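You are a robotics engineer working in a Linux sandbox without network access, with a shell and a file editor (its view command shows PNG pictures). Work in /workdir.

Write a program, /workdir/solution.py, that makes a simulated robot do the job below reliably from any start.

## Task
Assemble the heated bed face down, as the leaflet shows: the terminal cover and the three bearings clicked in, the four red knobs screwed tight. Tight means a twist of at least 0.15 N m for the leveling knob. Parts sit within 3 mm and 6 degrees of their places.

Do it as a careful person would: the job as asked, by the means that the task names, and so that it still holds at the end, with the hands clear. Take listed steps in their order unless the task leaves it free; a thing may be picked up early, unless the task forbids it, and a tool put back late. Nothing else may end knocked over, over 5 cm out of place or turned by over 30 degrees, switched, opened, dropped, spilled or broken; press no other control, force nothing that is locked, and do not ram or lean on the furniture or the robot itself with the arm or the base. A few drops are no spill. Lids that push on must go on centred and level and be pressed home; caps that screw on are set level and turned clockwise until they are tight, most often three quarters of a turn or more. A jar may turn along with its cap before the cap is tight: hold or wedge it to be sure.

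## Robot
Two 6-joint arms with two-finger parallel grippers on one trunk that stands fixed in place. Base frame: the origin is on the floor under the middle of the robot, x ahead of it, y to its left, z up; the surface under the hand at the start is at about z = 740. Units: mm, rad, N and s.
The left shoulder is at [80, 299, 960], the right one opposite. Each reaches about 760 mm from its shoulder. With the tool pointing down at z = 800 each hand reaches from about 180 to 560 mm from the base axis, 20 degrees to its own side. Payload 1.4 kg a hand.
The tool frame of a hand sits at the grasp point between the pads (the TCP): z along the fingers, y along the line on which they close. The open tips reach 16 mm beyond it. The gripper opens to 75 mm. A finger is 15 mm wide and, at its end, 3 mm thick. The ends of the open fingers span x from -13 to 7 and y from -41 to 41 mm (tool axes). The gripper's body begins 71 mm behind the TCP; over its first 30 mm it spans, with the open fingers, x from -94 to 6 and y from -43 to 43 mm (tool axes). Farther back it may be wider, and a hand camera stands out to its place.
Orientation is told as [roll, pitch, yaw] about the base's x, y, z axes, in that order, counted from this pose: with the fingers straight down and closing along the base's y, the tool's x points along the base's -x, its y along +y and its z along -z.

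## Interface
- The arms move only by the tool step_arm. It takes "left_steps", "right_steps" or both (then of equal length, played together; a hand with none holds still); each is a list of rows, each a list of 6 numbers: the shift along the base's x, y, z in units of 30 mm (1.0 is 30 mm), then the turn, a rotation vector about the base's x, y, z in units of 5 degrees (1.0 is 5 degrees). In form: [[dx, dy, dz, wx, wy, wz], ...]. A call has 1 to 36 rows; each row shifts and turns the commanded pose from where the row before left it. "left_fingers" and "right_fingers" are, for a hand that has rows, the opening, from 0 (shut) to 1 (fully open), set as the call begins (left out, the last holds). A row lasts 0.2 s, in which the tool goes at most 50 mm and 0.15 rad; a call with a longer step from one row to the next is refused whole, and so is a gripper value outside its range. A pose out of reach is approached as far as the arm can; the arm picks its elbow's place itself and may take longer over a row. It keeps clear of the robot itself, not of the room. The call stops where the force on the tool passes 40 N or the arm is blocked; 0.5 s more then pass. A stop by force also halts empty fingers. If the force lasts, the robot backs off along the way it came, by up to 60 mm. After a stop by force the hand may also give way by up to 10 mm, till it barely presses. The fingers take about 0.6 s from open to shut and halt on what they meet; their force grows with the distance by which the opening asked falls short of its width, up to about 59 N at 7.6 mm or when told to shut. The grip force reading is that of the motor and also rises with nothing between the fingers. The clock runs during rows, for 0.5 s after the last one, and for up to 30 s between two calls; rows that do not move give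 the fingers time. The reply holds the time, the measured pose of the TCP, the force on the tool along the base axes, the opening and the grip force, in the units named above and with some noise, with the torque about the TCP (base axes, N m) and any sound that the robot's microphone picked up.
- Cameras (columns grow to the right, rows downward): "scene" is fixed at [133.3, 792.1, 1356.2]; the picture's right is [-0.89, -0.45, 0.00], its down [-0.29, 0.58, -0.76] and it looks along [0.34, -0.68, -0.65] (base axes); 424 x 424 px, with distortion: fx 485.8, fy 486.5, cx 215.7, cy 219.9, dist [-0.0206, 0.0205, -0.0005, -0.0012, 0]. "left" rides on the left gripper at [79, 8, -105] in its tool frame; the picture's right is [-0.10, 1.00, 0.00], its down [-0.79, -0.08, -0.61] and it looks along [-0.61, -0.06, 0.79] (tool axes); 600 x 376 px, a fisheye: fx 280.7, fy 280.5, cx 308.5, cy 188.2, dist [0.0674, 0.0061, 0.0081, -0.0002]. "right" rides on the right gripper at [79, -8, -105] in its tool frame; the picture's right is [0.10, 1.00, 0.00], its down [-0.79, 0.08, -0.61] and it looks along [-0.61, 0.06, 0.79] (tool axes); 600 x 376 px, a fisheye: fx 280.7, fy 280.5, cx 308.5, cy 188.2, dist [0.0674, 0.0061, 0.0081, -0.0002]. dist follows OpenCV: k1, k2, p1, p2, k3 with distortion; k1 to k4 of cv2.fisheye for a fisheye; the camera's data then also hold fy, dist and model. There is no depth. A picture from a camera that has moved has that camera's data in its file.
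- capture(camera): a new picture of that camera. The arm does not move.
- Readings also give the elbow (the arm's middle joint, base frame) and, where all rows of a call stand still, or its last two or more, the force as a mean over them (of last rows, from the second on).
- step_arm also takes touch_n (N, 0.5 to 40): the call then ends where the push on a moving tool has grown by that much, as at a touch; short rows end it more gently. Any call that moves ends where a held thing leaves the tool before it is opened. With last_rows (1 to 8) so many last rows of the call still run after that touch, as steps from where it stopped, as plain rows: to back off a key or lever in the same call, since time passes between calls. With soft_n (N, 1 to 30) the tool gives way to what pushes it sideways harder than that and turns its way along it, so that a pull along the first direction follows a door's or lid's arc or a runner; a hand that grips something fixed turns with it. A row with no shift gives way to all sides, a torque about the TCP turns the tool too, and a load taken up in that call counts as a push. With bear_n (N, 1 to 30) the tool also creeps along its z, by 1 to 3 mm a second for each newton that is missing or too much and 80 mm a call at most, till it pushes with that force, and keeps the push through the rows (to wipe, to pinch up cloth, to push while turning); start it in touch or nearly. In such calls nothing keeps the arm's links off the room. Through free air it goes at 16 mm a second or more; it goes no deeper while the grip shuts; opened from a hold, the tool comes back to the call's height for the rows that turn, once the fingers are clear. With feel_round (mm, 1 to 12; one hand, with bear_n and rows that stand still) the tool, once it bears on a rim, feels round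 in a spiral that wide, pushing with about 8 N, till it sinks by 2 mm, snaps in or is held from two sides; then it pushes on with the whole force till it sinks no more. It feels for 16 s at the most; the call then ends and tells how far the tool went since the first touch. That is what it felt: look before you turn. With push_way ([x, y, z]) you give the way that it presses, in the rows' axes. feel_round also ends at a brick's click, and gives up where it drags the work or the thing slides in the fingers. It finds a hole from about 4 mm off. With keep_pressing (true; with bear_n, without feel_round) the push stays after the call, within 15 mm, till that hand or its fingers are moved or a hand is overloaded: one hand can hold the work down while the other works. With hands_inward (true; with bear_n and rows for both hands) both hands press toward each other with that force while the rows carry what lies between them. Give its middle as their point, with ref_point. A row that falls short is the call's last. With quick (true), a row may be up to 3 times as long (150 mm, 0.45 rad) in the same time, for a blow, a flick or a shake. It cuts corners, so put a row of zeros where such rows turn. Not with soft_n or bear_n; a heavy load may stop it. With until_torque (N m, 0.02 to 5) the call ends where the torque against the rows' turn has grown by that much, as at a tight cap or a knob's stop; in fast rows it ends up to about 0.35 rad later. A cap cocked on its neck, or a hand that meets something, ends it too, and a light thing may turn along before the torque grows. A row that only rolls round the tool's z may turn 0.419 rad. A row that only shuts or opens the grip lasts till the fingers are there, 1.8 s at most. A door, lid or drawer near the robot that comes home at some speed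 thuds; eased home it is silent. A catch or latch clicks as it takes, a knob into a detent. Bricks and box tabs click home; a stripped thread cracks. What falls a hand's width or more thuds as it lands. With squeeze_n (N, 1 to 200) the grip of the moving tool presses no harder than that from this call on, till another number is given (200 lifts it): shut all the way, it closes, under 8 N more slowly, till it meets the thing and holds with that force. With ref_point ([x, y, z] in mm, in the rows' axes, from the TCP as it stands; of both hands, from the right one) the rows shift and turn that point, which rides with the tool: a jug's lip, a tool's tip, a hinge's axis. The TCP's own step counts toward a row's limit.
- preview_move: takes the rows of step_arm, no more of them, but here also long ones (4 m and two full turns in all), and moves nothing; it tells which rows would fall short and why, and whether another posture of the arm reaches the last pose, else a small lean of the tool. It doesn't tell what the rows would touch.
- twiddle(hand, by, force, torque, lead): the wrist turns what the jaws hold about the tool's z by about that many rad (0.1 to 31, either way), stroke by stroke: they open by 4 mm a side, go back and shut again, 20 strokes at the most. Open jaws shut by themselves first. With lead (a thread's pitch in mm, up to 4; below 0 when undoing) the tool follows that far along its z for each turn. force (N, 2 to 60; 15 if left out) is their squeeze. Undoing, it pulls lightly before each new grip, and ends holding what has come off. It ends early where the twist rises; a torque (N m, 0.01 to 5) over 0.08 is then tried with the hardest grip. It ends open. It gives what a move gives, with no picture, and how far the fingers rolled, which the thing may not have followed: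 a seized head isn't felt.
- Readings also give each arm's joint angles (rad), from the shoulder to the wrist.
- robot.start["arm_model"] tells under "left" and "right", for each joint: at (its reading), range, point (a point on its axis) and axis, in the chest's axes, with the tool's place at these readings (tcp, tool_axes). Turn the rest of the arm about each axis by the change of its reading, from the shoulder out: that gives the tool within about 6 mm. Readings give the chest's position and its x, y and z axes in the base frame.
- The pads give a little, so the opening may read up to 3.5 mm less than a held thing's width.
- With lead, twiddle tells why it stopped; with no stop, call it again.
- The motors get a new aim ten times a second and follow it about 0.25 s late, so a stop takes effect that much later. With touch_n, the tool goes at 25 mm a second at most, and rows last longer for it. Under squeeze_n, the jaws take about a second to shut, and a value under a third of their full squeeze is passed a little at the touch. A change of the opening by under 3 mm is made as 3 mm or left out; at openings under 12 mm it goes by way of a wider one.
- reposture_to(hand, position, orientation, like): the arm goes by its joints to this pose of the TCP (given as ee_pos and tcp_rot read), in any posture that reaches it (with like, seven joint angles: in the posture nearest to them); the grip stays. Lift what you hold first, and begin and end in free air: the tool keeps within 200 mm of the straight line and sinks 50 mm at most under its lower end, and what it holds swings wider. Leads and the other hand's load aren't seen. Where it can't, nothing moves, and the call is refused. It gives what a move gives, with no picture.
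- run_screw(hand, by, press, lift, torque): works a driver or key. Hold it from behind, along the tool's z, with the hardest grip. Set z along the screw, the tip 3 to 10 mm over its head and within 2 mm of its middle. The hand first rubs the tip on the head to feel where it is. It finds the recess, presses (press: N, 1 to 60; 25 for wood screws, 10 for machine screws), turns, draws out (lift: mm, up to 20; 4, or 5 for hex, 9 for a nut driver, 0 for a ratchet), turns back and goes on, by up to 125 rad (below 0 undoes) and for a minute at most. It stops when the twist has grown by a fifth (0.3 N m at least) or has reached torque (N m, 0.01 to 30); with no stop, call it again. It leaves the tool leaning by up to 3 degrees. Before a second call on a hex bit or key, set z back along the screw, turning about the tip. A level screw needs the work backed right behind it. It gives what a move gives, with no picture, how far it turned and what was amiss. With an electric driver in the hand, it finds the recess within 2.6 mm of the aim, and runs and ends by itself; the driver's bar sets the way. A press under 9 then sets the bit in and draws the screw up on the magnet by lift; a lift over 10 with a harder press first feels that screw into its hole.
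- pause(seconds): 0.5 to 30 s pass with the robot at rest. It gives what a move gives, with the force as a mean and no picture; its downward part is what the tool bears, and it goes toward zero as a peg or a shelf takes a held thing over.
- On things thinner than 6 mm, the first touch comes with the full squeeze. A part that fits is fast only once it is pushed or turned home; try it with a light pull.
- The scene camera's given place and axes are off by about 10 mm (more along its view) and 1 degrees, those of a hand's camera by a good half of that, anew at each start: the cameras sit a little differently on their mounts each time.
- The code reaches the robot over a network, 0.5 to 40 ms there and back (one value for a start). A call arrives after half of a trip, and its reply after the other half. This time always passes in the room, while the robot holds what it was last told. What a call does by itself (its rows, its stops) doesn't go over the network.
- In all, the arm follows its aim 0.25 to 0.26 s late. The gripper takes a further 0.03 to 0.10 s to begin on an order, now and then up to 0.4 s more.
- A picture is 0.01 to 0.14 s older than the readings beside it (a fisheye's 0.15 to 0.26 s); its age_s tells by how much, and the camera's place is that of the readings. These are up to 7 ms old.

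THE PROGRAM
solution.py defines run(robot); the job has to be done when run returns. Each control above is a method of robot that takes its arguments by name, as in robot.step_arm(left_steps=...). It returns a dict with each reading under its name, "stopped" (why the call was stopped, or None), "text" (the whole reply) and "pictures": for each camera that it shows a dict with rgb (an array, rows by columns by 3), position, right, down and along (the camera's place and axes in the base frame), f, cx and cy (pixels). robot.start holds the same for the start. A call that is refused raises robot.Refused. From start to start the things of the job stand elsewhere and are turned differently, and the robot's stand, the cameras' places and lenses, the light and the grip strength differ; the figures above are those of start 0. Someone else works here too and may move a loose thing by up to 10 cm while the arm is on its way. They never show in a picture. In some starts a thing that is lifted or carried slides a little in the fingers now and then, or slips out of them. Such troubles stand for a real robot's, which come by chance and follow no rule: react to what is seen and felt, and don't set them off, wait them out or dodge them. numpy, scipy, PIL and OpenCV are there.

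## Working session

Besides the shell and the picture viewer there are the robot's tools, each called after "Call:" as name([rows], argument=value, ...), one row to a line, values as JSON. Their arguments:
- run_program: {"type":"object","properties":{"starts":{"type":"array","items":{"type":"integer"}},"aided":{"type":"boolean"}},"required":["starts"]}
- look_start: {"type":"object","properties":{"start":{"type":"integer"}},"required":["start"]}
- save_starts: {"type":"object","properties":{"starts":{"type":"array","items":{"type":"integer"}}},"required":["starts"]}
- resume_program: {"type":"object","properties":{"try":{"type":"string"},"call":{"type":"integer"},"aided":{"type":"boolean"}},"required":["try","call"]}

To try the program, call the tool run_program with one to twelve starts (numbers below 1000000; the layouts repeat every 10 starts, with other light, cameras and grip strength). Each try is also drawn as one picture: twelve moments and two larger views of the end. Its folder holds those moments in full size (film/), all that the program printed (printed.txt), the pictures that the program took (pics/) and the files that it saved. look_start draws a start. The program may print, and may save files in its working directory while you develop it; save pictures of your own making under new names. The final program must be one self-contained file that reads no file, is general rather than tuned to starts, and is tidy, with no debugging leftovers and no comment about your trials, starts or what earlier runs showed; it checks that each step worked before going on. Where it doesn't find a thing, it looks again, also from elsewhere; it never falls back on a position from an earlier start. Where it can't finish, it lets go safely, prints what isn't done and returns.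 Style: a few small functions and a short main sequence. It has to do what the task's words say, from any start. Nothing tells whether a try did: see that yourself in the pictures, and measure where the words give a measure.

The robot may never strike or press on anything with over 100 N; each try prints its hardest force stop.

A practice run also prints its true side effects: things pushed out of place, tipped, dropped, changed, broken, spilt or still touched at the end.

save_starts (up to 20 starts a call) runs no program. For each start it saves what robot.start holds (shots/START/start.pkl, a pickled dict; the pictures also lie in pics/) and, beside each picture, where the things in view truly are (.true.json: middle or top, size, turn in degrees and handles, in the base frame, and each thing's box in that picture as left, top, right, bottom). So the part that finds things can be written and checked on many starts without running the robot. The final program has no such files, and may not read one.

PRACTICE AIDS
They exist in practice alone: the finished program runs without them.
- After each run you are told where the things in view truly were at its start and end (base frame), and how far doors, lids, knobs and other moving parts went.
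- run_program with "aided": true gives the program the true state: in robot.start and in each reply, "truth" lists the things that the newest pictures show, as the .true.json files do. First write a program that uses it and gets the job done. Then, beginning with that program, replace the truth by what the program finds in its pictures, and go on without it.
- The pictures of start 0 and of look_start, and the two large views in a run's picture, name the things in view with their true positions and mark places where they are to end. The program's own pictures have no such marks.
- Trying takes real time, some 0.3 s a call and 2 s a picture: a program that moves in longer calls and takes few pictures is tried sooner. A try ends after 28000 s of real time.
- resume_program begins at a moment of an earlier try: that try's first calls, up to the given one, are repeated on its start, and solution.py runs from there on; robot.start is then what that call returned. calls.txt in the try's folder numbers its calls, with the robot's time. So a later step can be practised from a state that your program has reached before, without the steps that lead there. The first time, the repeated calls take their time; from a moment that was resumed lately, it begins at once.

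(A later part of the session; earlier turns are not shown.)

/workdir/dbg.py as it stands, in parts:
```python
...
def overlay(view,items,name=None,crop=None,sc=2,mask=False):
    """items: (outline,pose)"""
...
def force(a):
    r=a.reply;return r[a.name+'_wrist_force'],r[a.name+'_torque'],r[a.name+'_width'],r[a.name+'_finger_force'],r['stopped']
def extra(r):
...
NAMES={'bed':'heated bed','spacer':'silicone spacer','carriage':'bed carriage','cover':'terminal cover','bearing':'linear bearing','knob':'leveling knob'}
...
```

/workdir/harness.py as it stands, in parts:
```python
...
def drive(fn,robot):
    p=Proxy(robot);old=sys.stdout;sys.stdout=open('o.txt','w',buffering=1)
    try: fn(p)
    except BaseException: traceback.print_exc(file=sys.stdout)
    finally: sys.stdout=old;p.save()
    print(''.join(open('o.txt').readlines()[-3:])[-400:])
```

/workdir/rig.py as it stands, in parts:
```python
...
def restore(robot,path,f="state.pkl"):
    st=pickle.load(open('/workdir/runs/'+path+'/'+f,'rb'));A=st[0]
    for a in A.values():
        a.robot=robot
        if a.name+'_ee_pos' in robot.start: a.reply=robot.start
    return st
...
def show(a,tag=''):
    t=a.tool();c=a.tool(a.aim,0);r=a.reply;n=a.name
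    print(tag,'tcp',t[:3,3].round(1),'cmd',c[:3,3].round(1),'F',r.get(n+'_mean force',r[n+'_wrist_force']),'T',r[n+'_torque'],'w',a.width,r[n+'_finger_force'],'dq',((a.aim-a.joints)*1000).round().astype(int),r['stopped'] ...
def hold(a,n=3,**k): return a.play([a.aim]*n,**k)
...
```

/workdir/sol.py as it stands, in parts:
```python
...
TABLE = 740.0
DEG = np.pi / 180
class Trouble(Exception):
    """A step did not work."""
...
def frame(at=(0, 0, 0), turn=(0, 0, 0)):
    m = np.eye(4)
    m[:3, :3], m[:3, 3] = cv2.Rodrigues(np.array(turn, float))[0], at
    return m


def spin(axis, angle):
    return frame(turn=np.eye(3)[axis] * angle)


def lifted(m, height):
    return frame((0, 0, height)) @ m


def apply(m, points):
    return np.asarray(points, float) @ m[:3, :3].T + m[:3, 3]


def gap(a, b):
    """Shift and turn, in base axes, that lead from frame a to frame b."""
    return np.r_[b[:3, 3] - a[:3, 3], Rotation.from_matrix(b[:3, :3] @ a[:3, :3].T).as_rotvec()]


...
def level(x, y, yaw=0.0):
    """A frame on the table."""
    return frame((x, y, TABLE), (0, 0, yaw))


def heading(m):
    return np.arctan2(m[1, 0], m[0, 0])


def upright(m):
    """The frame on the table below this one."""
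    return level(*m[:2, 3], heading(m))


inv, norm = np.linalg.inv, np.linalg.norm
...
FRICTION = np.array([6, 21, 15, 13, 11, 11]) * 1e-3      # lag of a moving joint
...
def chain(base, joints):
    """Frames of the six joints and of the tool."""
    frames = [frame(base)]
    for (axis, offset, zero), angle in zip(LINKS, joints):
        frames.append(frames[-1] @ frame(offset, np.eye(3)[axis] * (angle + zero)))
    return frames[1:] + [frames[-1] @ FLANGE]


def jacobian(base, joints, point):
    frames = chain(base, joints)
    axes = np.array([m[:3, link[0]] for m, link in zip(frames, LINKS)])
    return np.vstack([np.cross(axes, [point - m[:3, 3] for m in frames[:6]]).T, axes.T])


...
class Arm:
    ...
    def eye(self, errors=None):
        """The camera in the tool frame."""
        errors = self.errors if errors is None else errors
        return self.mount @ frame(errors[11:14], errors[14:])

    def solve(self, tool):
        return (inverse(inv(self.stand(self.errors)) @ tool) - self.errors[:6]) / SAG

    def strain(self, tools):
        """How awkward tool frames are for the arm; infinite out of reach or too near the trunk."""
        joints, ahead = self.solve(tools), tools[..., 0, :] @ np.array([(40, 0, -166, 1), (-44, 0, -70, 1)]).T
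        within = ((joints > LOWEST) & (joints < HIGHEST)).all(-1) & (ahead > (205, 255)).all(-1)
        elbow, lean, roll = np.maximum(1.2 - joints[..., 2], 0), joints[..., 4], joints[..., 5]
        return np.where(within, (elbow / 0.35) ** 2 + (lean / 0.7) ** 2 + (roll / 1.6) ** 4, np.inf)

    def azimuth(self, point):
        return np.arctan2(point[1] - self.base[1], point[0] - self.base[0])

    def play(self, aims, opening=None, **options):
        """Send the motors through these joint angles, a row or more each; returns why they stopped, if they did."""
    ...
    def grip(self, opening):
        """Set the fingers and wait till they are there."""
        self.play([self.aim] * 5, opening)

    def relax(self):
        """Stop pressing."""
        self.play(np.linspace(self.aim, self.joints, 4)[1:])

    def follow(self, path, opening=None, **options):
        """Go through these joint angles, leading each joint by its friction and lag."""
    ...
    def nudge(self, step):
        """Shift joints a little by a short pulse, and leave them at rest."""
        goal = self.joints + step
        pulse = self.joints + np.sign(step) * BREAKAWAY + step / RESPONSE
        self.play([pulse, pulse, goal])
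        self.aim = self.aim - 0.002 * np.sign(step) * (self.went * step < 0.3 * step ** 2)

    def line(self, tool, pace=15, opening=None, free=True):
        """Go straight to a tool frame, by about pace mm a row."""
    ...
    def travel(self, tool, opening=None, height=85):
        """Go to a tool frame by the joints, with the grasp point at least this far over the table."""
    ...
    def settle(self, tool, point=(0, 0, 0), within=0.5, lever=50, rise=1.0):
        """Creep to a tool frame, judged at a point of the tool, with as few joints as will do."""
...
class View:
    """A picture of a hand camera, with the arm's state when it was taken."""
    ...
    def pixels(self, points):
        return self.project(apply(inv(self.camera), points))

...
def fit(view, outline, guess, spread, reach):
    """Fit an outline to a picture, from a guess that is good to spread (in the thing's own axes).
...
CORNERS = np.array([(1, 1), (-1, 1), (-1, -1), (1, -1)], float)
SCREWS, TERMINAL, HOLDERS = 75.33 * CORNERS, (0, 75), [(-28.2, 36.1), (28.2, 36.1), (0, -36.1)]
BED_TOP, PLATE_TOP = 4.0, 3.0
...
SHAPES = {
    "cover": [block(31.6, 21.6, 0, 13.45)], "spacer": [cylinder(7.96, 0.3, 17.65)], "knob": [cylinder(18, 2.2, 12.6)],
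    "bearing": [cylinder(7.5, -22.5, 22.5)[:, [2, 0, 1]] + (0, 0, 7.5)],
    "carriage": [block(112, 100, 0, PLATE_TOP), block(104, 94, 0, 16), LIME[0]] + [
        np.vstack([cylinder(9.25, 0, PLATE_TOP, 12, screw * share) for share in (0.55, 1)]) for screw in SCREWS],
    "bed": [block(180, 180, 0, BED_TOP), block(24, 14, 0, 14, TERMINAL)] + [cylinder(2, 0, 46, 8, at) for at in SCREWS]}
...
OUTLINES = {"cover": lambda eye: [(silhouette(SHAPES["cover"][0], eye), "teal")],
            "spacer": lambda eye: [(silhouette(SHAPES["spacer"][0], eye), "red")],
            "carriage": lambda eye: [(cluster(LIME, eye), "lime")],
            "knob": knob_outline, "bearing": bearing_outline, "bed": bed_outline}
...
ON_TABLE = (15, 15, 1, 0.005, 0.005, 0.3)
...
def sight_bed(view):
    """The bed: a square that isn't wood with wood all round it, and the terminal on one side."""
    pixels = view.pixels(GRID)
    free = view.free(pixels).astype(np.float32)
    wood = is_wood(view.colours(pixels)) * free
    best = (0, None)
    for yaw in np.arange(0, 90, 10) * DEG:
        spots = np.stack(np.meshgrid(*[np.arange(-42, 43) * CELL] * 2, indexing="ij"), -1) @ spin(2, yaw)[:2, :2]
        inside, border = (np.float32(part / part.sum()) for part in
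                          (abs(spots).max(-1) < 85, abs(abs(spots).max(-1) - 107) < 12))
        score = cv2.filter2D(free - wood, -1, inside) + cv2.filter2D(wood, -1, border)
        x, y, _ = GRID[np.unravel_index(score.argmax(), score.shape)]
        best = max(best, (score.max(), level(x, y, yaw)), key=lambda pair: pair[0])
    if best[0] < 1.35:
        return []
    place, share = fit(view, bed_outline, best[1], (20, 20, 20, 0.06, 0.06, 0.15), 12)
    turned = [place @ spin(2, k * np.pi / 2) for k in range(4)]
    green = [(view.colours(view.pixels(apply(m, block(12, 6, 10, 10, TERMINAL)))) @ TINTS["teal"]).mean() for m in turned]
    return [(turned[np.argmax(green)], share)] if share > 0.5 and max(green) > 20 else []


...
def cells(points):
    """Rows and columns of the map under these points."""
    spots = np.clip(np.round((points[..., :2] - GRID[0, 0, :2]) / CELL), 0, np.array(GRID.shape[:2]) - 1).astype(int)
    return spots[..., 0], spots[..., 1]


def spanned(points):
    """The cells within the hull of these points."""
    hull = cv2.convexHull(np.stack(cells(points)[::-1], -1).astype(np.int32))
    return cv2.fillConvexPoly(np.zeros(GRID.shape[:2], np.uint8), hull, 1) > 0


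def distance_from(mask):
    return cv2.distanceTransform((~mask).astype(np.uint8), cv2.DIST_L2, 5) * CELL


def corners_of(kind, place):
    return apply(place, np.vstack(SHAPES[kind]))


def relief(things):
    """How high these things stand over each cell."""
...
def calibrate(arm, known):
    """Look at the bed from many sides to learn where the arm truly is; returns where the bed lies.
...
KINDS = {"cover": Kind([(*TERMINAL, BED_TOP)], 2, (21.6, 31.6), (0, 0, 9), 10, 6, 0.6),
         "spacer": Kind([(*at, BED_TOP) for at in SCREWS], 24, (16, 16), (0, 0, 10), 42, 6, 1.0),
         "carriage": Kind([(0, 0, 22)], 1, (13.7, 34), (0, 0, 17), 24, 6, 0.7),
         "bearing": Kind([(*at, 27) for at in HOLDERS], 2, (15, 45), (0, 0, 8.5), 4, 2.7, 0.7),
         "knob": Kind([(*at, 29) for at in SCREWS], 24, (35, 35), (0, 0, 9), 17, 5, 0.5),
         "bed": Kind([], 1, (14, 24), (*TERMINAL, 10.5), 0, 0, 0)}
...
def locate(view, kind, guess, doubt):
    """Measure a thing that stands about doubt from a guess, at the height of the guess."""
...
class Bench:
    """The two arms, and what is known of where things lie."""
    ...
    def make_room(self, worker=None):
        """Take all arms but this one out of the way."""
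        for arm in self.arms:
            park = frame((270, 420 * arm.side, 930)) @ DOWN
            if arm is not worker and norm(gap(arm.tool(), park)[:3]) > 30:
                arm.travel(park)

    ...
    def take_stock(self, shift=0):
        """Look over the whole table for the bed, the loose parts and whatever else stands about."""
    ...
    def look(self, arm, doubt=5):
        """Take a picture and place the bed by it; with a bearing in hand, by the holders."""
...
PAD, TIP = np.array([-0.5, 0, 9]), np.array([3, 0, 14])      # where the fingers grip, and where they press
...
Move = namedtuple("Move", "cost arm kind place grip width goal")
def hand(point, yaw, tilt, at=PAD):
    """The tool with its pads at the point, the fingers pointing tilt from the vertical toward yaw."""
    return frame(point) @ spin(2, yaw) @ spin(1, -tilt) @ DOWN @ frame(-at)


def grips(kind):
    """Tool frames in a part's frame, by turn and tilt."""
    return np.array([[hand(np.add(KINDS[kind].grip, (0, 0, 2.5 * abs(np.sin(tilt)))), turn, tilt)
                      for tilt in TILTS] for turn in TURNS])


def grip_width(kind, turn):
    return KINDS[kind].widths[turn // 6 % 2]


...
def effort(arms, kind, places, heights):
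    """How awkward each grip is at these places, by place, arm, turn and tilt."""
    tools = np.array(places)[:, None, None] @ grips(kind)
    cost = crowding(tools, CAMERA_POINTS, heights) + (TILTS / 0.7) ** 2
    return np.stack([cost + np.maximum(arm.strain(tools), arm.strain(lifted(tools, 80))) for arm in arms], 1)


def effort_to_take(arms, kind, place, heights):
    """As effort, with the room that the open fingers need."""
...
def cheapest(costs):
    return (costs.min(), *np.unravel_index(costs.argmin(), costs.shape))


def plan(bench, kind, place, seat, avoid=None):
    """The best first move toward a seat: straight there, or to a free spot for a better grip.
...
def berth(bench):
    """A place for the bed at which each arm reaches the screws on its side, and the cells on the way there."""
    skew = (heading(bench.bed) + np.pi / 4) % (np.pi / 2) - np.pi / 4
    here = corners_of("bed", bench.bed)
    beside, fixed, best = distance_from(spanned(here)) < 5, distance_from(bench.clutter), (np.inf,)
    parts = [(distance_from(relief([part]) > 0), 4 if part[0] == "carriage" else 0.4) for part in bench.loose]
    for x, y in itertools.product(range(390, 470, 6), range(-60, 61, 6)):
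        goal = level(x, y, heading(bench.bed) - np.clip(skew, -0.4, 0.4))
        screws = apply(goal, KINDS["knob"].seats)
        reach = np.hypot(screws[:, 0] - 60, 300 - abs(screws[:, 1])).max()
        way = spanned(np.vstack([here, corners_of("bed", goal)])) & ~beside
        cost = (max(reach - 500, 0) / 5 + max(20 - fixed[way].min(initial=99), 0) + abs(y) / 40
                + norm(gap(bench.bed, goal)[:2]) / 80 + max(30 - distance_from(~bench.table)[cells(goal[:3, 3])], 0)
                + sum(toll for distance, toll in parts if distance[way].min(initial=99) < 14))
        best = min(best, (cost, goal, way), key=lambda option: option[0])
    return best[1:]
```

View /workdir/v/a.png

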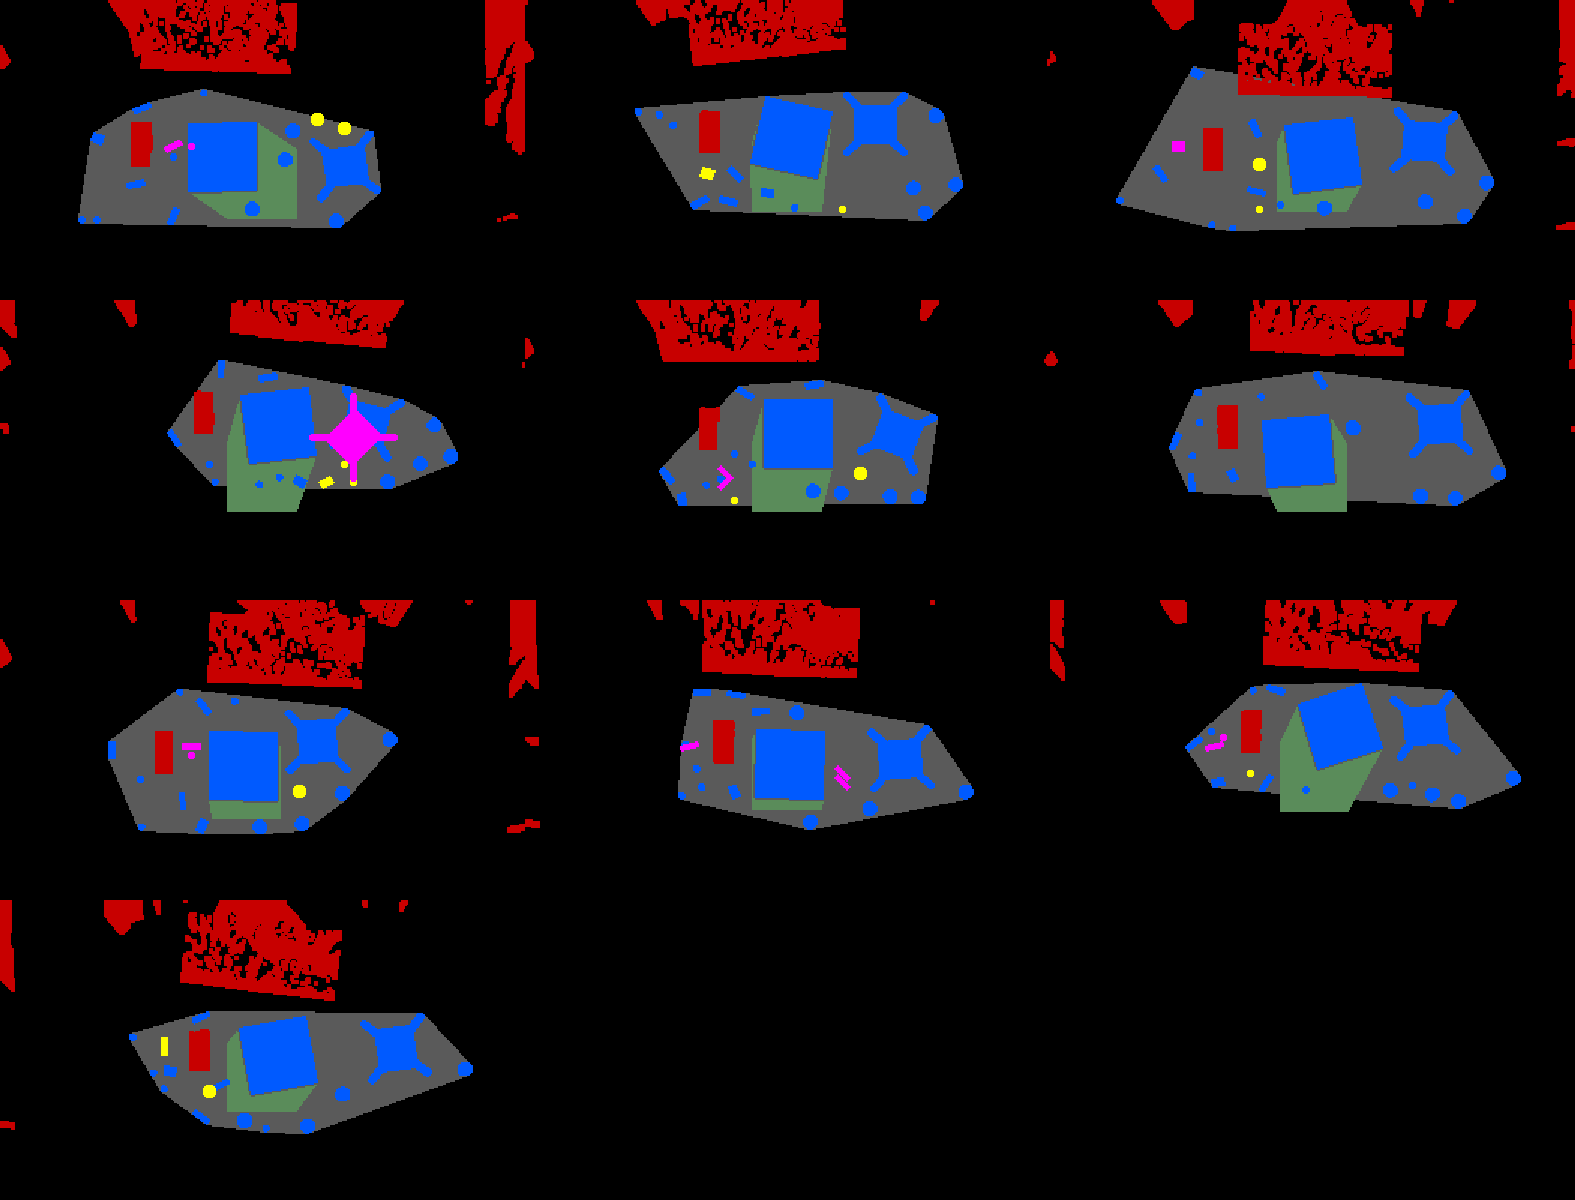

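```bash
cd /workdir; cat > p7_hands.py <<'EOF'
# ---------------------------------------------------------------- handling

STIFFNESS = np.array([80, 80, 80, 10, 10, 10]) * 1e3       # N mm for a radian
SEARCH = [(0, 0), (-1, 0), (1, 0), (-2, 0), (2, 0), (0, 1), (0, -1), (-1, 1), (1, -1), (1, 1), (-1, -1)]
Load = namedtuple("Load", "kind hold width origin")


def swing_down(arm, point):
    """Which way the point goes, for each mm that it sinks, when only the shoulder gives."""
    way = jacobian(arm.base, arm.joints, point)[:3, 1]
    return way / -way[2]


def dab(arm, depth, force=4):
    """Sink by the shoulder alone, to that depth or until it presses; returns how far it sank."""
    top = arm.tool()[2, 3]
    lever = -jacobian(arm.base, arm.joints, arm.tool()[:3, 3])[2, 1]
    limit, step = FRICTION[1] + force * lever / STIFFNESS[1], 0.036
    while top - arm.tool()[2, 3] < depth and arm.aim[1] - arm.joints[1] < limit:
        if arm.play(np.linspace(arm.aim, arm.aim + np.eye(6)[1] * step, 4)[1:]):
            break
        step = 0.014
    return top - arm.tool()[2, 3]


def touch(arm, tool, point):
    """Come down gently on whatever lies under a tool frame; returns how far beyond it the tool went."""
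    above = frame(-4 * swing_down(arm, apply(tool, point))) @ tool
    arm.line(above, 8)
    arm.settle(above, point, 1.0, rise=0.5)
    dab(arm, 16, 3)
    return (tool - arm.tool())[2, 3]


def press(arm, joints, force):
    """Push straight down with the fingertips, each joint wound up for its share."""
    lever = jacobian(arm.base, joints, apply(chain(arm.base, joints)[-1], TIP))[2]
    arm.play(np.linspace(arm.aim, joints - force * lever / STIFFNESS, 4)[1:])


def check_load(view):
    """Make sure that the part is still in the fingers, just as it was taken."""
    load = view.arm.load
    expected = view.tool @ load.hold
    found, share = fit(view, OUTLINES[load.kind], expected, (1.5, 1.5, 1.5, 0.04, 0.04, 0.04), 4)
    shift = norm(view.pixels(corners_of(load.kind, found)) - view.pixels(corners_of(load.kind, expected)), axis=1).mean()
    dev("load", view, expected, found, share, shift)  # DEV
    if view.width < load.width - 4.5:
        raise Trouble("the %s slipped out of the fingers" % load.kind)


def pick(bench, move):
    """Take a part as planned; returns the move's goal, turned to suit how a round part was met."""
    arm, kind, is_round = move.arm, move.kind, KINDS[move.kind].symmetry == 24
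    dev("move", bench, move)  # DEV
    bench.make_room(arm)
    arm.travel(lifted(move.place @ move.grip, 35), move.width + 16)
    found = locate(View(arm), kind, move.place, 6)
    tool = level(*found[:2, 3], heading(move.place if is_round else found)) @ move.grip
    arm.line(tool, 8)
    arm.settle(tool, PAD, 1.0)
    arm.grip(move.width - 6)
    if abs(arm.width - move.width + 1) > 3:
        raise Trouble("the grip missed the %s" % kind)
    view = View(arm)
    found = locate(view, kind, upright(found), 3)
    arm.load = Load(kind, inv(view.tool) @ found, move.width, found)
    bench.loose = [part for part in bench.loose if part[1] is not move.place]
    return move.goal @ spin(2, heading(inv(move.place) @ found) * is_round)


def carry(arm, tool):
    arm.travel(tool, height=110 if arm.load.kind == "carriage" else 85)


def release(arm):
    """Open the fingers and draw them up."""
    arm.relax()
    arm.grip(arm.load.width + 10)
    arm.load = None
    arm.line(lifted(arm.tool(), 30), 8)


def put_down(bench, arm, goal):
    """Set the part in hand on the table."""
    kind, tool = arm.load.kind, goal @ inv(arm.load.hold)
    carry(arm, lifted(tool, 20))
    touch(arm, tool, PAD)
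    place = upright(arm.tool() @ arm.load.hold)
    release(arm)
    bench.loose.append((kind, upright(locate(View(arm), kind, place, 6))))


def line_up(bench, arm, door, shift):
    """Hold the part just so that, on sinking, it meets the bed at the door; returns its height over that."""
    hold, facts = arm.load.hold, KINDS[arm.load.kind]
    for _ in range(3):
        target = frame(shift) @ bench.bed @ door
        way = swing_down(arm, target[:3, 3])
        arm.settle(frame(-2.5 * way) @ target @ inv(hold), hold[:3, 3], 0.6 * facts.play,
                   lever=60 if arm.load.kind == "carriage" else 20, rise=0.45)
        bench.look(arm)
        miss = gap(frame(shift) @ bench.bed @ door, arm.tool() @ hold)
        dev("miss", miss, way)  # DEV
        if norm(miss[:3] + way * miss[2]) < 0.65 * facts.play and miss[2] > 0.3:
            break
    return miss[2]


def insert(bench, arm, seat, offsets):
    """Bring the part in hand down to its seat, feeling for the way in at one offset after another."""
    hold, facts = arm.load.hold, KINDS[arm.load.kind]
    door = lifted(seat, facts.entry)
    tool = bench.bed @ door @ inv(hold)
    ahead = -tool[:3, 0] * (1, 1, 0) / norm(tool[:2, 0])
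    high = lifted(tool, max(TABLE + 85 - tool[2, 3], 14))
    back = frame(-40 * ahead) @ high
    carry(arm, back if np.isfinite(arm.strain(back)) else high)
    bench.look(arm, 8)
    arm.travel(lifted(bench.bed @ door, 14) @ inv(hold))
    bench.look(arm)
    arm.line(lifted(bench.bed @ door, 5) @ inv(hold), 5)
    for along, across in itertools.islice(offsets, 7):
        height = line_up(bench, arm, door, 1.3 * facts.play * (along * ahead + across * np.cross((0, 0, 1), ahead)))
        depth = dab(arm, height + facts.deep + 1) - height
        dev("dab", arm, along, across, depth)  # DEV
        if depth > facts.deep:
            break
        arm.relax()
        arm.nudge(-np.eye(6)[1] * 0.008)
    else:
        raise Trouble("the %s did not go on" % arm.load.kind)
    if facts.entry > 10:
        arm.line(lifted(bench.bed @ seat, 2) @ inv(hold), 4, free=False)
    dab(arm, 10, 3)
    dev("seated", arm, gap(bench.bed @ seat, arm.tool() @ hold))  # DEV
    if gap(bench.bed @ seat, arm.tool() @ hold)[2] > 8:
        raise Trouble("the %s did not go down to its seat" % arm.load.kind)


def click(arm, kind, place, snaps):
    """Press on a part's top with the fingertips until it is heard to snap in; returns whether it did."""
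    top = apply(place, (0, 0, SHAPES[kind][0][:, 2].max()))
    tool = frame(top - apply(arm.tool(), TIP)) @ arm.tool()
    arm.grip(5)
    touch(arm, tool, TIP)
    joints = arm.joints
    for force in range(8, 37, 4):
        if arm.snaps == snaps:
            press(arm, joints, force)
            dev("press", arm, force, tool)  # DEV
    arm.relax()
    arm.line(lifted(tool, 22), 8)
    return arm.snaps > snaps
EOF
cat > p8_knobs.py <<'EOF'
# ---------------------------------------------------------------- tightening
# A knob is turned by the wrist alone, in strokes, while the other hand holds the bed down.

ROLL, LEAD, TIGHT = 1.83, 0.7, 0.36          # TIGHT is a reading in N m, of which about 0.1 is friction


def hold_down(bench, arm):
    """Press on the middle of the bed's edge on this arm's side."""
    def tool():
        spots = apply(bench.bed, [(*TERMINAL, 17.5), (0, -79, BED_TOP), (79, 0, BED_TOP), (-79, 0, BED_TOP)])
        spot = max(spots, key=lambda point: point[1] * arm.side)
        return hand(spot, arm.azimuth(spot), 38 * DEG, TIP)

    bench.make_room(arm)
    arm.travel(lifted(tool(), 50), 0)
    bench.look(arm, 8)
    if abs(touch(arm, tool(), TIP)) > 7:
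        raise Trouble("the bed could not be held down")
    press(arm, arm.joints, 12)


def wrist_path(arm, joints, centre, rolls):
    """Joint angles that keep the pads over the centre while the hand rolls."""
    joints, path = np.array(joints), []
    for joints[5] in rolls:
        for _ in range(3):
            pad = apply(arm.tool(joints, 0), PAD)
            joints[3:5] += np.linalg.solve(jacobian(arm.base, joints, pad)[:2, 3:5], (centre - pad)[:2])
        path.append(joints.copy())
    return path


def stroke(arm, centre, roll, **options):
    rolls = np.linspace(arm.joints[5], roll, int(abs(roll - arm.joints[5]) / 0.125) + 2)
    return arm.follow(wrist_path(arm, arm.joints, centre, rolls[1:]), **options)


def stroke_start(arm, centre):
    """The tool frame in which a stroke begins; the wrist then stands right over the knob."""
    joints = arm.solve(hand(centre, arm.azimuth(centre), 10.4 * DEG))
    return arm.tool(wrist_path(arm, joints, centre, [ROLL])[0], 0)


def try_tight(arm, centre):
    """Turn on in small steps with a hard grip, as long as the knob resists; returns whether it is tight."""
    arm.grip(0)
    twists = []
    for joints in wrist_path(arm, arm.joints, centre, np.arange(arm.joints[5] - 0.14, -ROLL, -0.14)):
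        arm.play([joints] * 3)
        twists.append(arm.reply[arm.name + "_torque"][2])
        dev("twist", arm)  # DEV
        if len(twists) > 1 and min(twists[-2:]) >= TIGHT:
            return True
    return False


def tighten(bench, arm, at):
    """Run a knob down its screw, stroke by stroke, until it is tight."""
    centre, turns = apply(upright(bench.bed), (*at[:2], 37.5)), 0
    arm.travel(lifted(stroke_start(arm, centre), 30), 46)
    for _ in range(20):
        knob = locate(View(arm), "knob", lifted(level(*centre[:2]), max(at[2] - LEAD * turns, 25)), 4)
        centre[:2] = knob[:2, 3]
        tool = stroke_start(arm, centre)
        if norm(gap(arm.tool(), tool)[:3]) > 8:
            arm.line(tool, 6)
        arm.settle(tool, PAD, 2.0, lever=20)
        arm.grip(33)
        if arm.width < 33.6:
            raise Trouble("the grip missed the knob")
        stopped = stroke(arm, centre, -ROLL, until_torque=0.2)
        dev("stroke", bench, arm, centre, turns, stopped)  # DEV
        tight = (stopped or turns > 6.5) and try_tight(arm, centre)
        turns += (ROLL - arm.joints[5]) / (2 * np.pi)
        arm.relax()
        arm.grip(46)
        if tight:
            arm.line(lifted(arm.tool(), 30), 8)
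            bench.tight.append(at)
            return
        stroke(arm, centre, ROLL)
    raise Trouble("a knob did not come tight")


def tighten_side(bench, arm):
    """Tighten the two knobs on an arm's side."""
    seats = sorted(KINDS["knob"].seats, key=lambda at: -arm.side * apply(bench.bed, at)[1])[:2]
    other = bench.arms[arm is bench.arms[0]]
    hold_down(bench, other)
    for at in seats:
        if at not in bench.tight:
            tighten(bench, arm, at)
    other.relax()
    other.line(lifted(other.tool(), 40), 8)
    let_go(bench)
EOF
cat > p9_main.py <<'EOF'
# ---------------------------------------------------------------- the job

def get_bearings(bench):
    """Calibrate both arms against the bed, and find the parts."""
    for arm in bench.arms:
        bench.make_room(arm)
        bench.bed = calibrate(arm, bench.bed)
    bench.take_stock()


def clear_way(bench):
    """Move the parts aside that lie between the bed and its berth; returns the berth."""
    for attempt in range(4):
        goal, way = berth(bench)
        zone = spanned(np.vstack([corners_of("bed", bench.bed), corners_of("bed", goal)]))
        parts = [part for part in bench.loose if distance_from(relief([part]) > 0)[way].min(initial=99) < 14]
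        if not parts:
            return goal
        for kind, place in parts:
            move = plan(bench, kind, place, goal @ frame(KINDS[kind].seats[0]), zone)
            if np.isfinite(move.cost):
                put_down(bench, move.arm, pick(bench, move))
        bench.take_stock(attempt % 3)
    raise Trouble("the way for the bed could not be cleared")


def bring_bed_near(bench):
    """Slide the bed, by its terminal, to where the arms reach all four screws."""
    goal = clear_way(bench)
    if norm(gap(bench.bed, goal) * (1, 1, 0, 0, 0, 100)) < 10:
        return
    heights = bench.heights(bench.bed)
    cost, index, turn, tilt = cheapest(effort_to_take(bench.arms, "bed", bench.bed, heights)
                                       + effort(bench.arms, "bed", [goal], heights)[0])
    if not np.isfinite(cost):
        raise Trouble("the bed is out of reach")
    arm = bench.arms[index]
    pick(bench, Move(cost, arm, "bed", upright(bench.bed), grips("bed")[turn, tilt], grip_width("bed", turn), goal))
    try:
        arm.line(lifted(arm.tool(), 1.5), free=False)
        arm.line(lifted(goal, 1.5) @ inv(arm.load.hold), 6, free=False)
    finally:
        bench.bed = upright(arm.tool() @ arm.load.hold)
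        release(arm)
    bench.look(arm, 8)
    if norm(gap(bench.bed, goal)[:2]) > 15:
        raise Trouble("the bed did not come along")


def fetch(bench, kind, at):
    """Take the handiest part of a kind with a grip that suits the seat; returns the arm and the part's seat."""
    for _ in range(4):
        seat = bench.bed @ frame(at)
        moves = [plan(bench, kind, place, seat) for other, place in bench.loose if other == kind]
        if not moves:
            raise Trouble("no %s was found" % kind)
        move = min(moves, key=lambda option: option.cost)
        if not np.isfinite(move.cost):
            raise Trouble("the %s is out of reach" % kind)
        goal = pick(bench, move)
        if norm(gap(goal, seat)[:3]) < 1:
            return move.arm, inv(bench.bed) @ goal
        put_down(bench, move.arm, goal)
    raise Trouble("no good grip on the %s was found" % kind)


def mount(bench, kind, at, offsets):
    """Put a part on its seat, click it in if it is that kind, and see that it is there."""
    arm, seat = fetch(bench, kind, at)
    snaps, load = arm.snaps, arm.load
    insert(bench, arm, seat, offsets)
    release(arm)
    view = bench.look(arm)
    if kind in ("cover", "bearing"):
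        dev("placed", view, kind, bench.bed @ seat)  # DEV
        if not click(arm, kind, bench.bed @ seat, snaps):
            arm.grip(load.width + 16)
            arm.line(bench.bed @ seat @ inv(load.hold), 6)
            arm.grip(load.width - 6)
            arm.load = load
            raise Trouble("the %s did not click in" % kind)
    elif norm(gap(bench.bed @ seat, locate(view, kind, bench.bed @ seat, 2))[:3]) > 3:
        raise Trouble("the %s is not on its seat" % kind)
    bench.mounted.append((kind, seat))


def mount_all(bench, kind):
    middle = np.mean([place[:3, 3] for other, place in bench.loose if other == kind] or [bench.bed[:3, 3]], axis=0)
    for at in sorted(KINDS[kind].seats, key=lambda at: -norm(apply(bench.bed, at) - middle)):
        retry(bench, mount, kind, at, itertools.cycle(SEARCH))


def let_go(bench):
    """Put back what a hand still holds, and take both arms out of the way."""
    for arm in bench.arms:
        arm.relax()
        try:
            if arm.load is not None and arm.width > arm.load.width - 4.5:
                put_down(bench, arm, arm.load.origin)
        except Trouble as trouble:
            print("While letting go:", trouble)
        if arm.width < 70:
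            arm.grip(arm.width + 10)
        arm.load = None
    bench.make_room()


def retry(bench, job, *details):
    """Do a job; after any trouble, let go, look round anew and try again."""
    for attempt in range(6):
        try:
            if attempt:
                let_go(bench)
                bench.take_stock((attempt - 1) % 3)
            return job(bench, *details)
        except Trouble as trouble:
            print("Trouble:", trouble)
            dev("trouble", bench, trouble)  # DEV
    raise Trouble("six tries failed")


STEPS = [("finding the bed and the parts", get_bearings),
         ("bringing the bed within reach", lambda bench: retry(bench, bring_bed_near)),
         ("clicking in the terminal cover", lambda bench: mount_all(bench, "cover")),
         ("putting on the spacers", lambda bench: mount_all(bench, "spacer")),
         ("putting on the carriage", lambda bench: mount_all(bench, "carriage")),
         ("clicking in the bearings", lambda bench: mount_all(bench, "bearing")),
         ("putting on the knobs", lambda bench: mount_all(bench, "knob")),
         ("tightening the left knobs", lambda bench: retry(bench, tighten_side, bench.arms[0])),
         ("tightening the right knobs", lambda bench: retry(bench, tighten_side, bench.arms[1]))]


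def run(robot):
    bench = Bench(robot)
    for number, (_, step) in enumerate(STEPS):
        try:
            step(bench)
        except (Trouble, robot.Refused) as trouble:
            print("Stopped (%s). Not done: %s." % (trouble, "; ".join(name for name, _ in STEPS[number:])))
            break
    else:
        print("The heated bed is assembled.")
    let_go(bench)
EOF
python - <<'EOF'
s=open('/workdir/p3_things.py').read()
s=s.replace("""    turned = [place @ spin(2, k * np.pi / 2) for k in range(4)]""","""    place, share = fit(view, bed_outline, upright(place), ON_TABLE, 5)
    turned = [place @ spin(2, k * np.pi / 2) for k in range(4)]""").replace("    place, share = fit(view, bed_outline, best[1], (20","    place, _ = fit(view, bed_outline, best[1], (20")
open('/workdir/p3_things.py','w').write(s)
s=open('/workdir/p6_plan.py').read()
s=s.replace("""                + norm(gap(bench.bed, goal)[:2]) / 80 + max(30 - distance_from(~bench.table)[cells(goal[:3, 3])], 0)
""","""                + norm(gap(bench.bed, goal)[:2]) / 80 + 30 * (~bench.table[cells(apply(goal, borne))]).sum()
""").replace("    here = corners_of(\"bed\", bench.bed)\n","    here, borne = corners_of(\"bed\", bench.bed), [(*at, 0) for at in (*10 * CORNERS, TERMINAL)]\n")
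open('/workdir/p6_plan.py','w').write(s)
EOF
grep -n "def sight_bed" -A22 p3_things.py | tail -8
cat > devlog.py <<'EOF'
"""DEV hooks: logging, overlays, checkpoints"""
import pickle,time,os,json,numpy as np,cv2
import sol as S
from sol import *
import dbg
from dbg import overlay,NAMES
from PIL import Image
R=[None];BASE=[0];T0=time.time();ABORT=[99];NT=[0]
def call(): return BASE[0]+len(R[0].log)-1
def f6(g): return np.array2string((g*np.repeat([1,57.3],3)).round(1),separator=',').replace(' ','')
def pic(view,items,tag):
    im=overlay(view,items,sc=2,mask=True);os.makedirs('o',exist_ok=True);Image.fromarray(im).save('o/%04d_%s.jpg'%(call(),tag),quality=85)
def tr(kind,near=None):
    L=[t for t in (R[0].truth or []) if t['name']==NAMES[kind]]
    if not L: return ''
    t=min(L,key=lambda t:norm(np.array(t['centre'])-near));return 'T%s y%d t%d'%([int(x) for x in t['centre']],t['yaw'],t['tilt'])
def st(a):
    r=a.reply;n=a.name
    return 'F%s T%s w%.1f/%d dq%s %s %s'%(np.round(r.get(n+'_mean force',r[n+'_wrist_force'])).astype(int).tolist(),r[n+'_torque'][2],a.width,r[n+'_finger_force'],((a.aim-a.joints)*1000).round().astype(int).tolist(),r['stopped'] or '',r.get('heard') or '')
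def P(*a): print(call(),*a)
def dev(tag,*a):
    if tag=='locate':
        v,kind,g,p,s=a;P(' locate',kind,f6(gap(g,p)),'%.2f'%s,'w%.1f'%v.width,tr(kind,p[:3,3]+(0,0,7)));pic(v,[(OUTLINES[kind],p)],'loc_'+kind)
    elif tag=='stock':
        b=a[0];P('stock bed',b.bed[:2,3].round(),round(heading(b.bed)/DEG),' '.join('%s%s'%(k[:2],p[:2,3].round().astype(int).tolist()) for k,p in b.loose).replace(', ',','))
    elif tag=='look':
        v,h,b0,b,s=a;P('  look',f6(gap(upright(b0),b)),'%.2f'%s);l=v.arm.load
        pic(v,[(holders_outline if h else bed_outline,b)]+([(OUTLINES[l.kind],v.tool@l.hold)] if l else []),'look')
    elif tag=='load':
        v,e,f,s,sh=a;P('  load',f6(gap(e,f)),'%.2f shift %.1f w%.1f'%(s,sh,v.width))
    elif tag=='move':
        b,m=a;t=m.place@m.grip;P('MOVE',m.kind,m.arm.name,'cost %.1f tilt %.0f roll %.0f w%.0f'%(m.cost,np.arccos(-t[2,2])/DEG,m.arm.solve(t)[5]/DEG,m.width),m.place[:2,3].round(),'->',m.goal[:3,3].round(),'t %.0f real %.0f'%(m.arm.reply['t'],time.time()-T0))
    elif tag=='miss':
        m,w=a;P('  miss',(m[:3]+w*m[2])[:2].round(2),'h %.1f'%m[2],f6(m).split(',',3)[3])
    elif tag=='dab':
        arm,x,y,d=a;P(' DAB',x,y,'%.1f'%d,st(arm))
    elif tag=='seated':
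        P(' seated',f6(a[1]),st(a[0]))
    elif tag=='placed':
        v,kind,g=a;p,s=fit(v,OUTLINES[kind],g,(2,2,.5,.003,.003,.03),4);P(' placed',f6(np.r_[(inv(g)@p)[:3,3],0,0,0]),'%.2f'%s,tr(kind,g[:3,3]));pic(v,[(OUTLINES[kind],p)],'placed')
    elif tag=='press':
        arm,f,t=a;P('  press',f,gap(t,arm.tool())[:3].round(1),st(arm))
    elif tag=='twist':
        P('   twist q5 %.2f'%a[0].joints[5],st(a[0]))
    elif tag=='stroke':
        b,arm,c,turns,stopped=a;o=b.arms[arm is b.arms[0]]
        P(' stroke %.2f'%turns,(apply(arm.tool(),PAD)-c).round(1),'q5 %.2f'%arm.joints[5],st(arm),stopped or '','| other',np.round(arm.reply[o.name+'_wrist_force']))
    elif tag=='trouble':
        NT[0]+=1;P('TROUBLE',a[1])
        if NT[0]>=ABORT[0]: raise SystemExit('abort')
    else: P(tag,*a)
S.dev=dev
def save(bench,k):
    pickle.dump((bench,k,call()),open('step%d.pkl'%k,'wb'));P('== step',k,'t %.0f real %.0f'%(max(a.reply['t'] for a in bench.arms),time.time()-T0))
def begin(robot,path=None,abort=3):
    R[0]=robot;ABORT[0]=abort
    if path is None: return Bench(robot),0
    bench,k,BASE[0]=pickle.load(open('/workdir/runs/'+path,'rb'))
    for a in bench.arms: a.robot=robot
    return bench,k
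def steps(bench,first,last=99):
    try:
        for k in range(first,min(last,len(STEPS))):
            STEPS[k][1](bench);save(bench,k+1)
        let_go(bench);print('DONE')
    finally: print('\n\n')
EOF
cat > solution.py <<'EOF'
import sys
sys.path.insert(0,'/workdir')
import os
os.environ['OMP_NUM_THREADS']='1'
import harness
S=harness.load()
from devlog import *
def main(robot):
    bench,k=begin(robot,abort=2)
    steps(bench,k,3)
def run(robot): harness.drive(main,robot)
EOF
python -c "import solution"
```

```text
139-    place, _ = fit(view, bed_outline, best[1], (20, 20, 20, 0.06, 0.06, 0.15), 12)
140-    place, share = fit(view, bed_outline, upright(place), ON_TABLE, 5)
141-    turned = [place @ spin(2, k * np.pi / 2) for k in range(4)]
142-    green = [(view.colours(view.pixels(apply(m, block(12, 6, 10, 10, TERMINAL)))) @ TINTS["teal"]).mean() for m in turned]
143-    return [(turned[np.argmax(green)], share)] if share > 0.5 and max(green) > 20 else []
144-
145-
146-def survey(arm, shift=0):
```

Call:
run_program(starts=[30,33], aided=true)

```text
start 30: the program ran to its end; ended at 551 s after 374 calls; force stops 0; side effects: none; picture: runs/051_start30/film.png
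truly, at the start (base frame, mm): heated bed middle [470.0, 100.0, 763.0], turned -90.0 degrees; silicone spacer middle [638.0, 140.0, 749.0], turned -167.0 degrees; silicone spacer middle [310.0, 474.0, 749.0], turned 56.0 degrees; silicone spacer middle [471.0, 228.0, 749.0], turned -121.0 degrees; silicone spacer middle [309.0, 434.0, 749.0], turned 115.0 degrees; bed carriage middle [441.0, -232.0, 752.0], turned -83.0 degrees; terminal cover middle [523.0, 428.0, 747.0], turned 69.0 degrees; linear bearing middle [402.0, 329.0, 747.0], turned -77.0 degrees; linear bearing middle [315.0, 232.0, 747.0], turned -21.0 degrees; linear bearing middle [602.0, 303.0, 747.0], turned -72.0 degrees; leveling knob middle [331.0, 20.0, 746.0], turned 42.0 degrees; leveling knob middle [534.0, -90.0, 746.0], turned 155.0 degrees; leveling knob middle [459.0, -67.0, 746.0], turned 168.0 degrees; leveling knob middle [296.0, -202.0, 746.0], turned -168.0 degrees; bearing rest middle [505.0, 310.0, 748.0], turned -90.0 degrees
truly, at the end (base frame, mm): heated bed middle [417.0, 6.0, 763.0], turned -91.0 degrees; silicone spacer middle [638.0, 140.0, 749.0], turned -167.0 degrees; silicone spacer middle [310.0, 474.0, 749.0], turned 56.0 degrees; silicone spacer middle [471.0, 228.0, 749.0], turned -121.0 degrees; silicone spacer middle [309.0, 434.0, 749.0], turned 115.0 degrees; bed carriage middle [441.0, -232.0, 752.0], turned -83.0 degrees; terminal cover middle [492.0, 5.0, 751.0], turned 89.0 degrees; linear bearing middle [402.0, 329.0, 747.0], turned -77.0 degrees; linear bearing middle [315.0, 232.0, 747.0], turned -21.0 degrees; linear bearing middle [602.0, 303.0, 747.0], turned -72.0 degrees; leveling knob middle [565.0, -158.0, 746.0], turned -1.0 degrees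; leveling knob middle [534.0, -90.0, 746.0], turned 155.0 degrees; leveling knob middle [541.0, -230.0, 746.0], turned 149.0 degrees; leveling knob middle [296.0, -202.0, 746.0], turned -168.0 degrees; bearing rest middle [505.0, 310.0, 748.0], turned -90.0 degrees

start 33: the program ran to its end; ended at 394 s after 251 calls; force stops 0; side effects: none; picture: runs/051_start33/film.png
truly, at the start (base frame, mm): heated bed middle [572.0, -37.0, 763.0], turned -82.0 degrees; silicone spacer middle [421.0, 130.0, 749.0], turned -67.0 degrees; silicone spacer middle [467.0, 146.0, 749.0], turned -139.0 degrees; silicone spacer middle [414.0, 12.0, 749.0], turned 19.0 degrees; silicone spacer middle [432.0, -44.0, 749.0], turned -24.0 degrees; bed carriage middle [579.0, -269.0, 752.0], turned 77.0 degrees; terminal cover middle [421.0, -97.0, 747.0], turned -122.0 degrees; linear bearing middle [722.0, 110.0, 747.0], turned -3.0 degrees; linear bearing middle [536.0, 235.0, 747.0], turned 32.0 degrees; linear bearing middle [699.0, -14.0, 747.0], turned 98.0 degrees; leveling knob middle [574.0, -452.0, 746.0], turned -16.0 degrees; leveling knob middle [473.0, -416.0, 746.0], turned 126.0 degrees; leveling knob middle [493.0, -496.0, 746.0], turned -53.0 degrees; leveling knob middle [424.0, -329.0, 746.0], turned 91.0 degrees; bearing rest middle [605.0, 160.0, 748.0], turned -90.0 degrees
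truly, at the end (base frame, mm): heated bed middle [447.0, -2.0, 763.0], turned -91.0 degrees; silicone spacer middle [421.0, 130.0, 749.0], turned -67.0 degrees; silicone spacer middle [467.0, 146.0, 749.0], turned -139.0 degrees; silicone spacer middle [448.0, -214.0, 749.0], turned -7.0 degrees; silicone spacer middle [494.0, -239.0, 749.0], turned -66.0 degrees; bed carriage middle [579.0, -269.0, 752.0], turned 77.0 degrees; terminal cover middle [522.0, -2.0, 751.0], turned -90.0 degrees; linear bearing middle [722.0, 110.0, 747.0], turned -3.0 degrees; linear bearing middle [536.0, 235.0, 747.0], turned 32.0 degrees; linear bearing middle [699.0, -14.0, 747.0], turned 98.0 degrees; leveling knob middle [574.0, -452.0, 746.0], turned -16.0 degrees; leveling knob middle [473.0, -416.0, 746.0], turned 126.0 degrees; leveling knob middle [493.0, -496.0, 746.0], turned -53.0 degrees; leveling knob middle [424.0, -329.0, 746.0], turned 91.0 degrees
```

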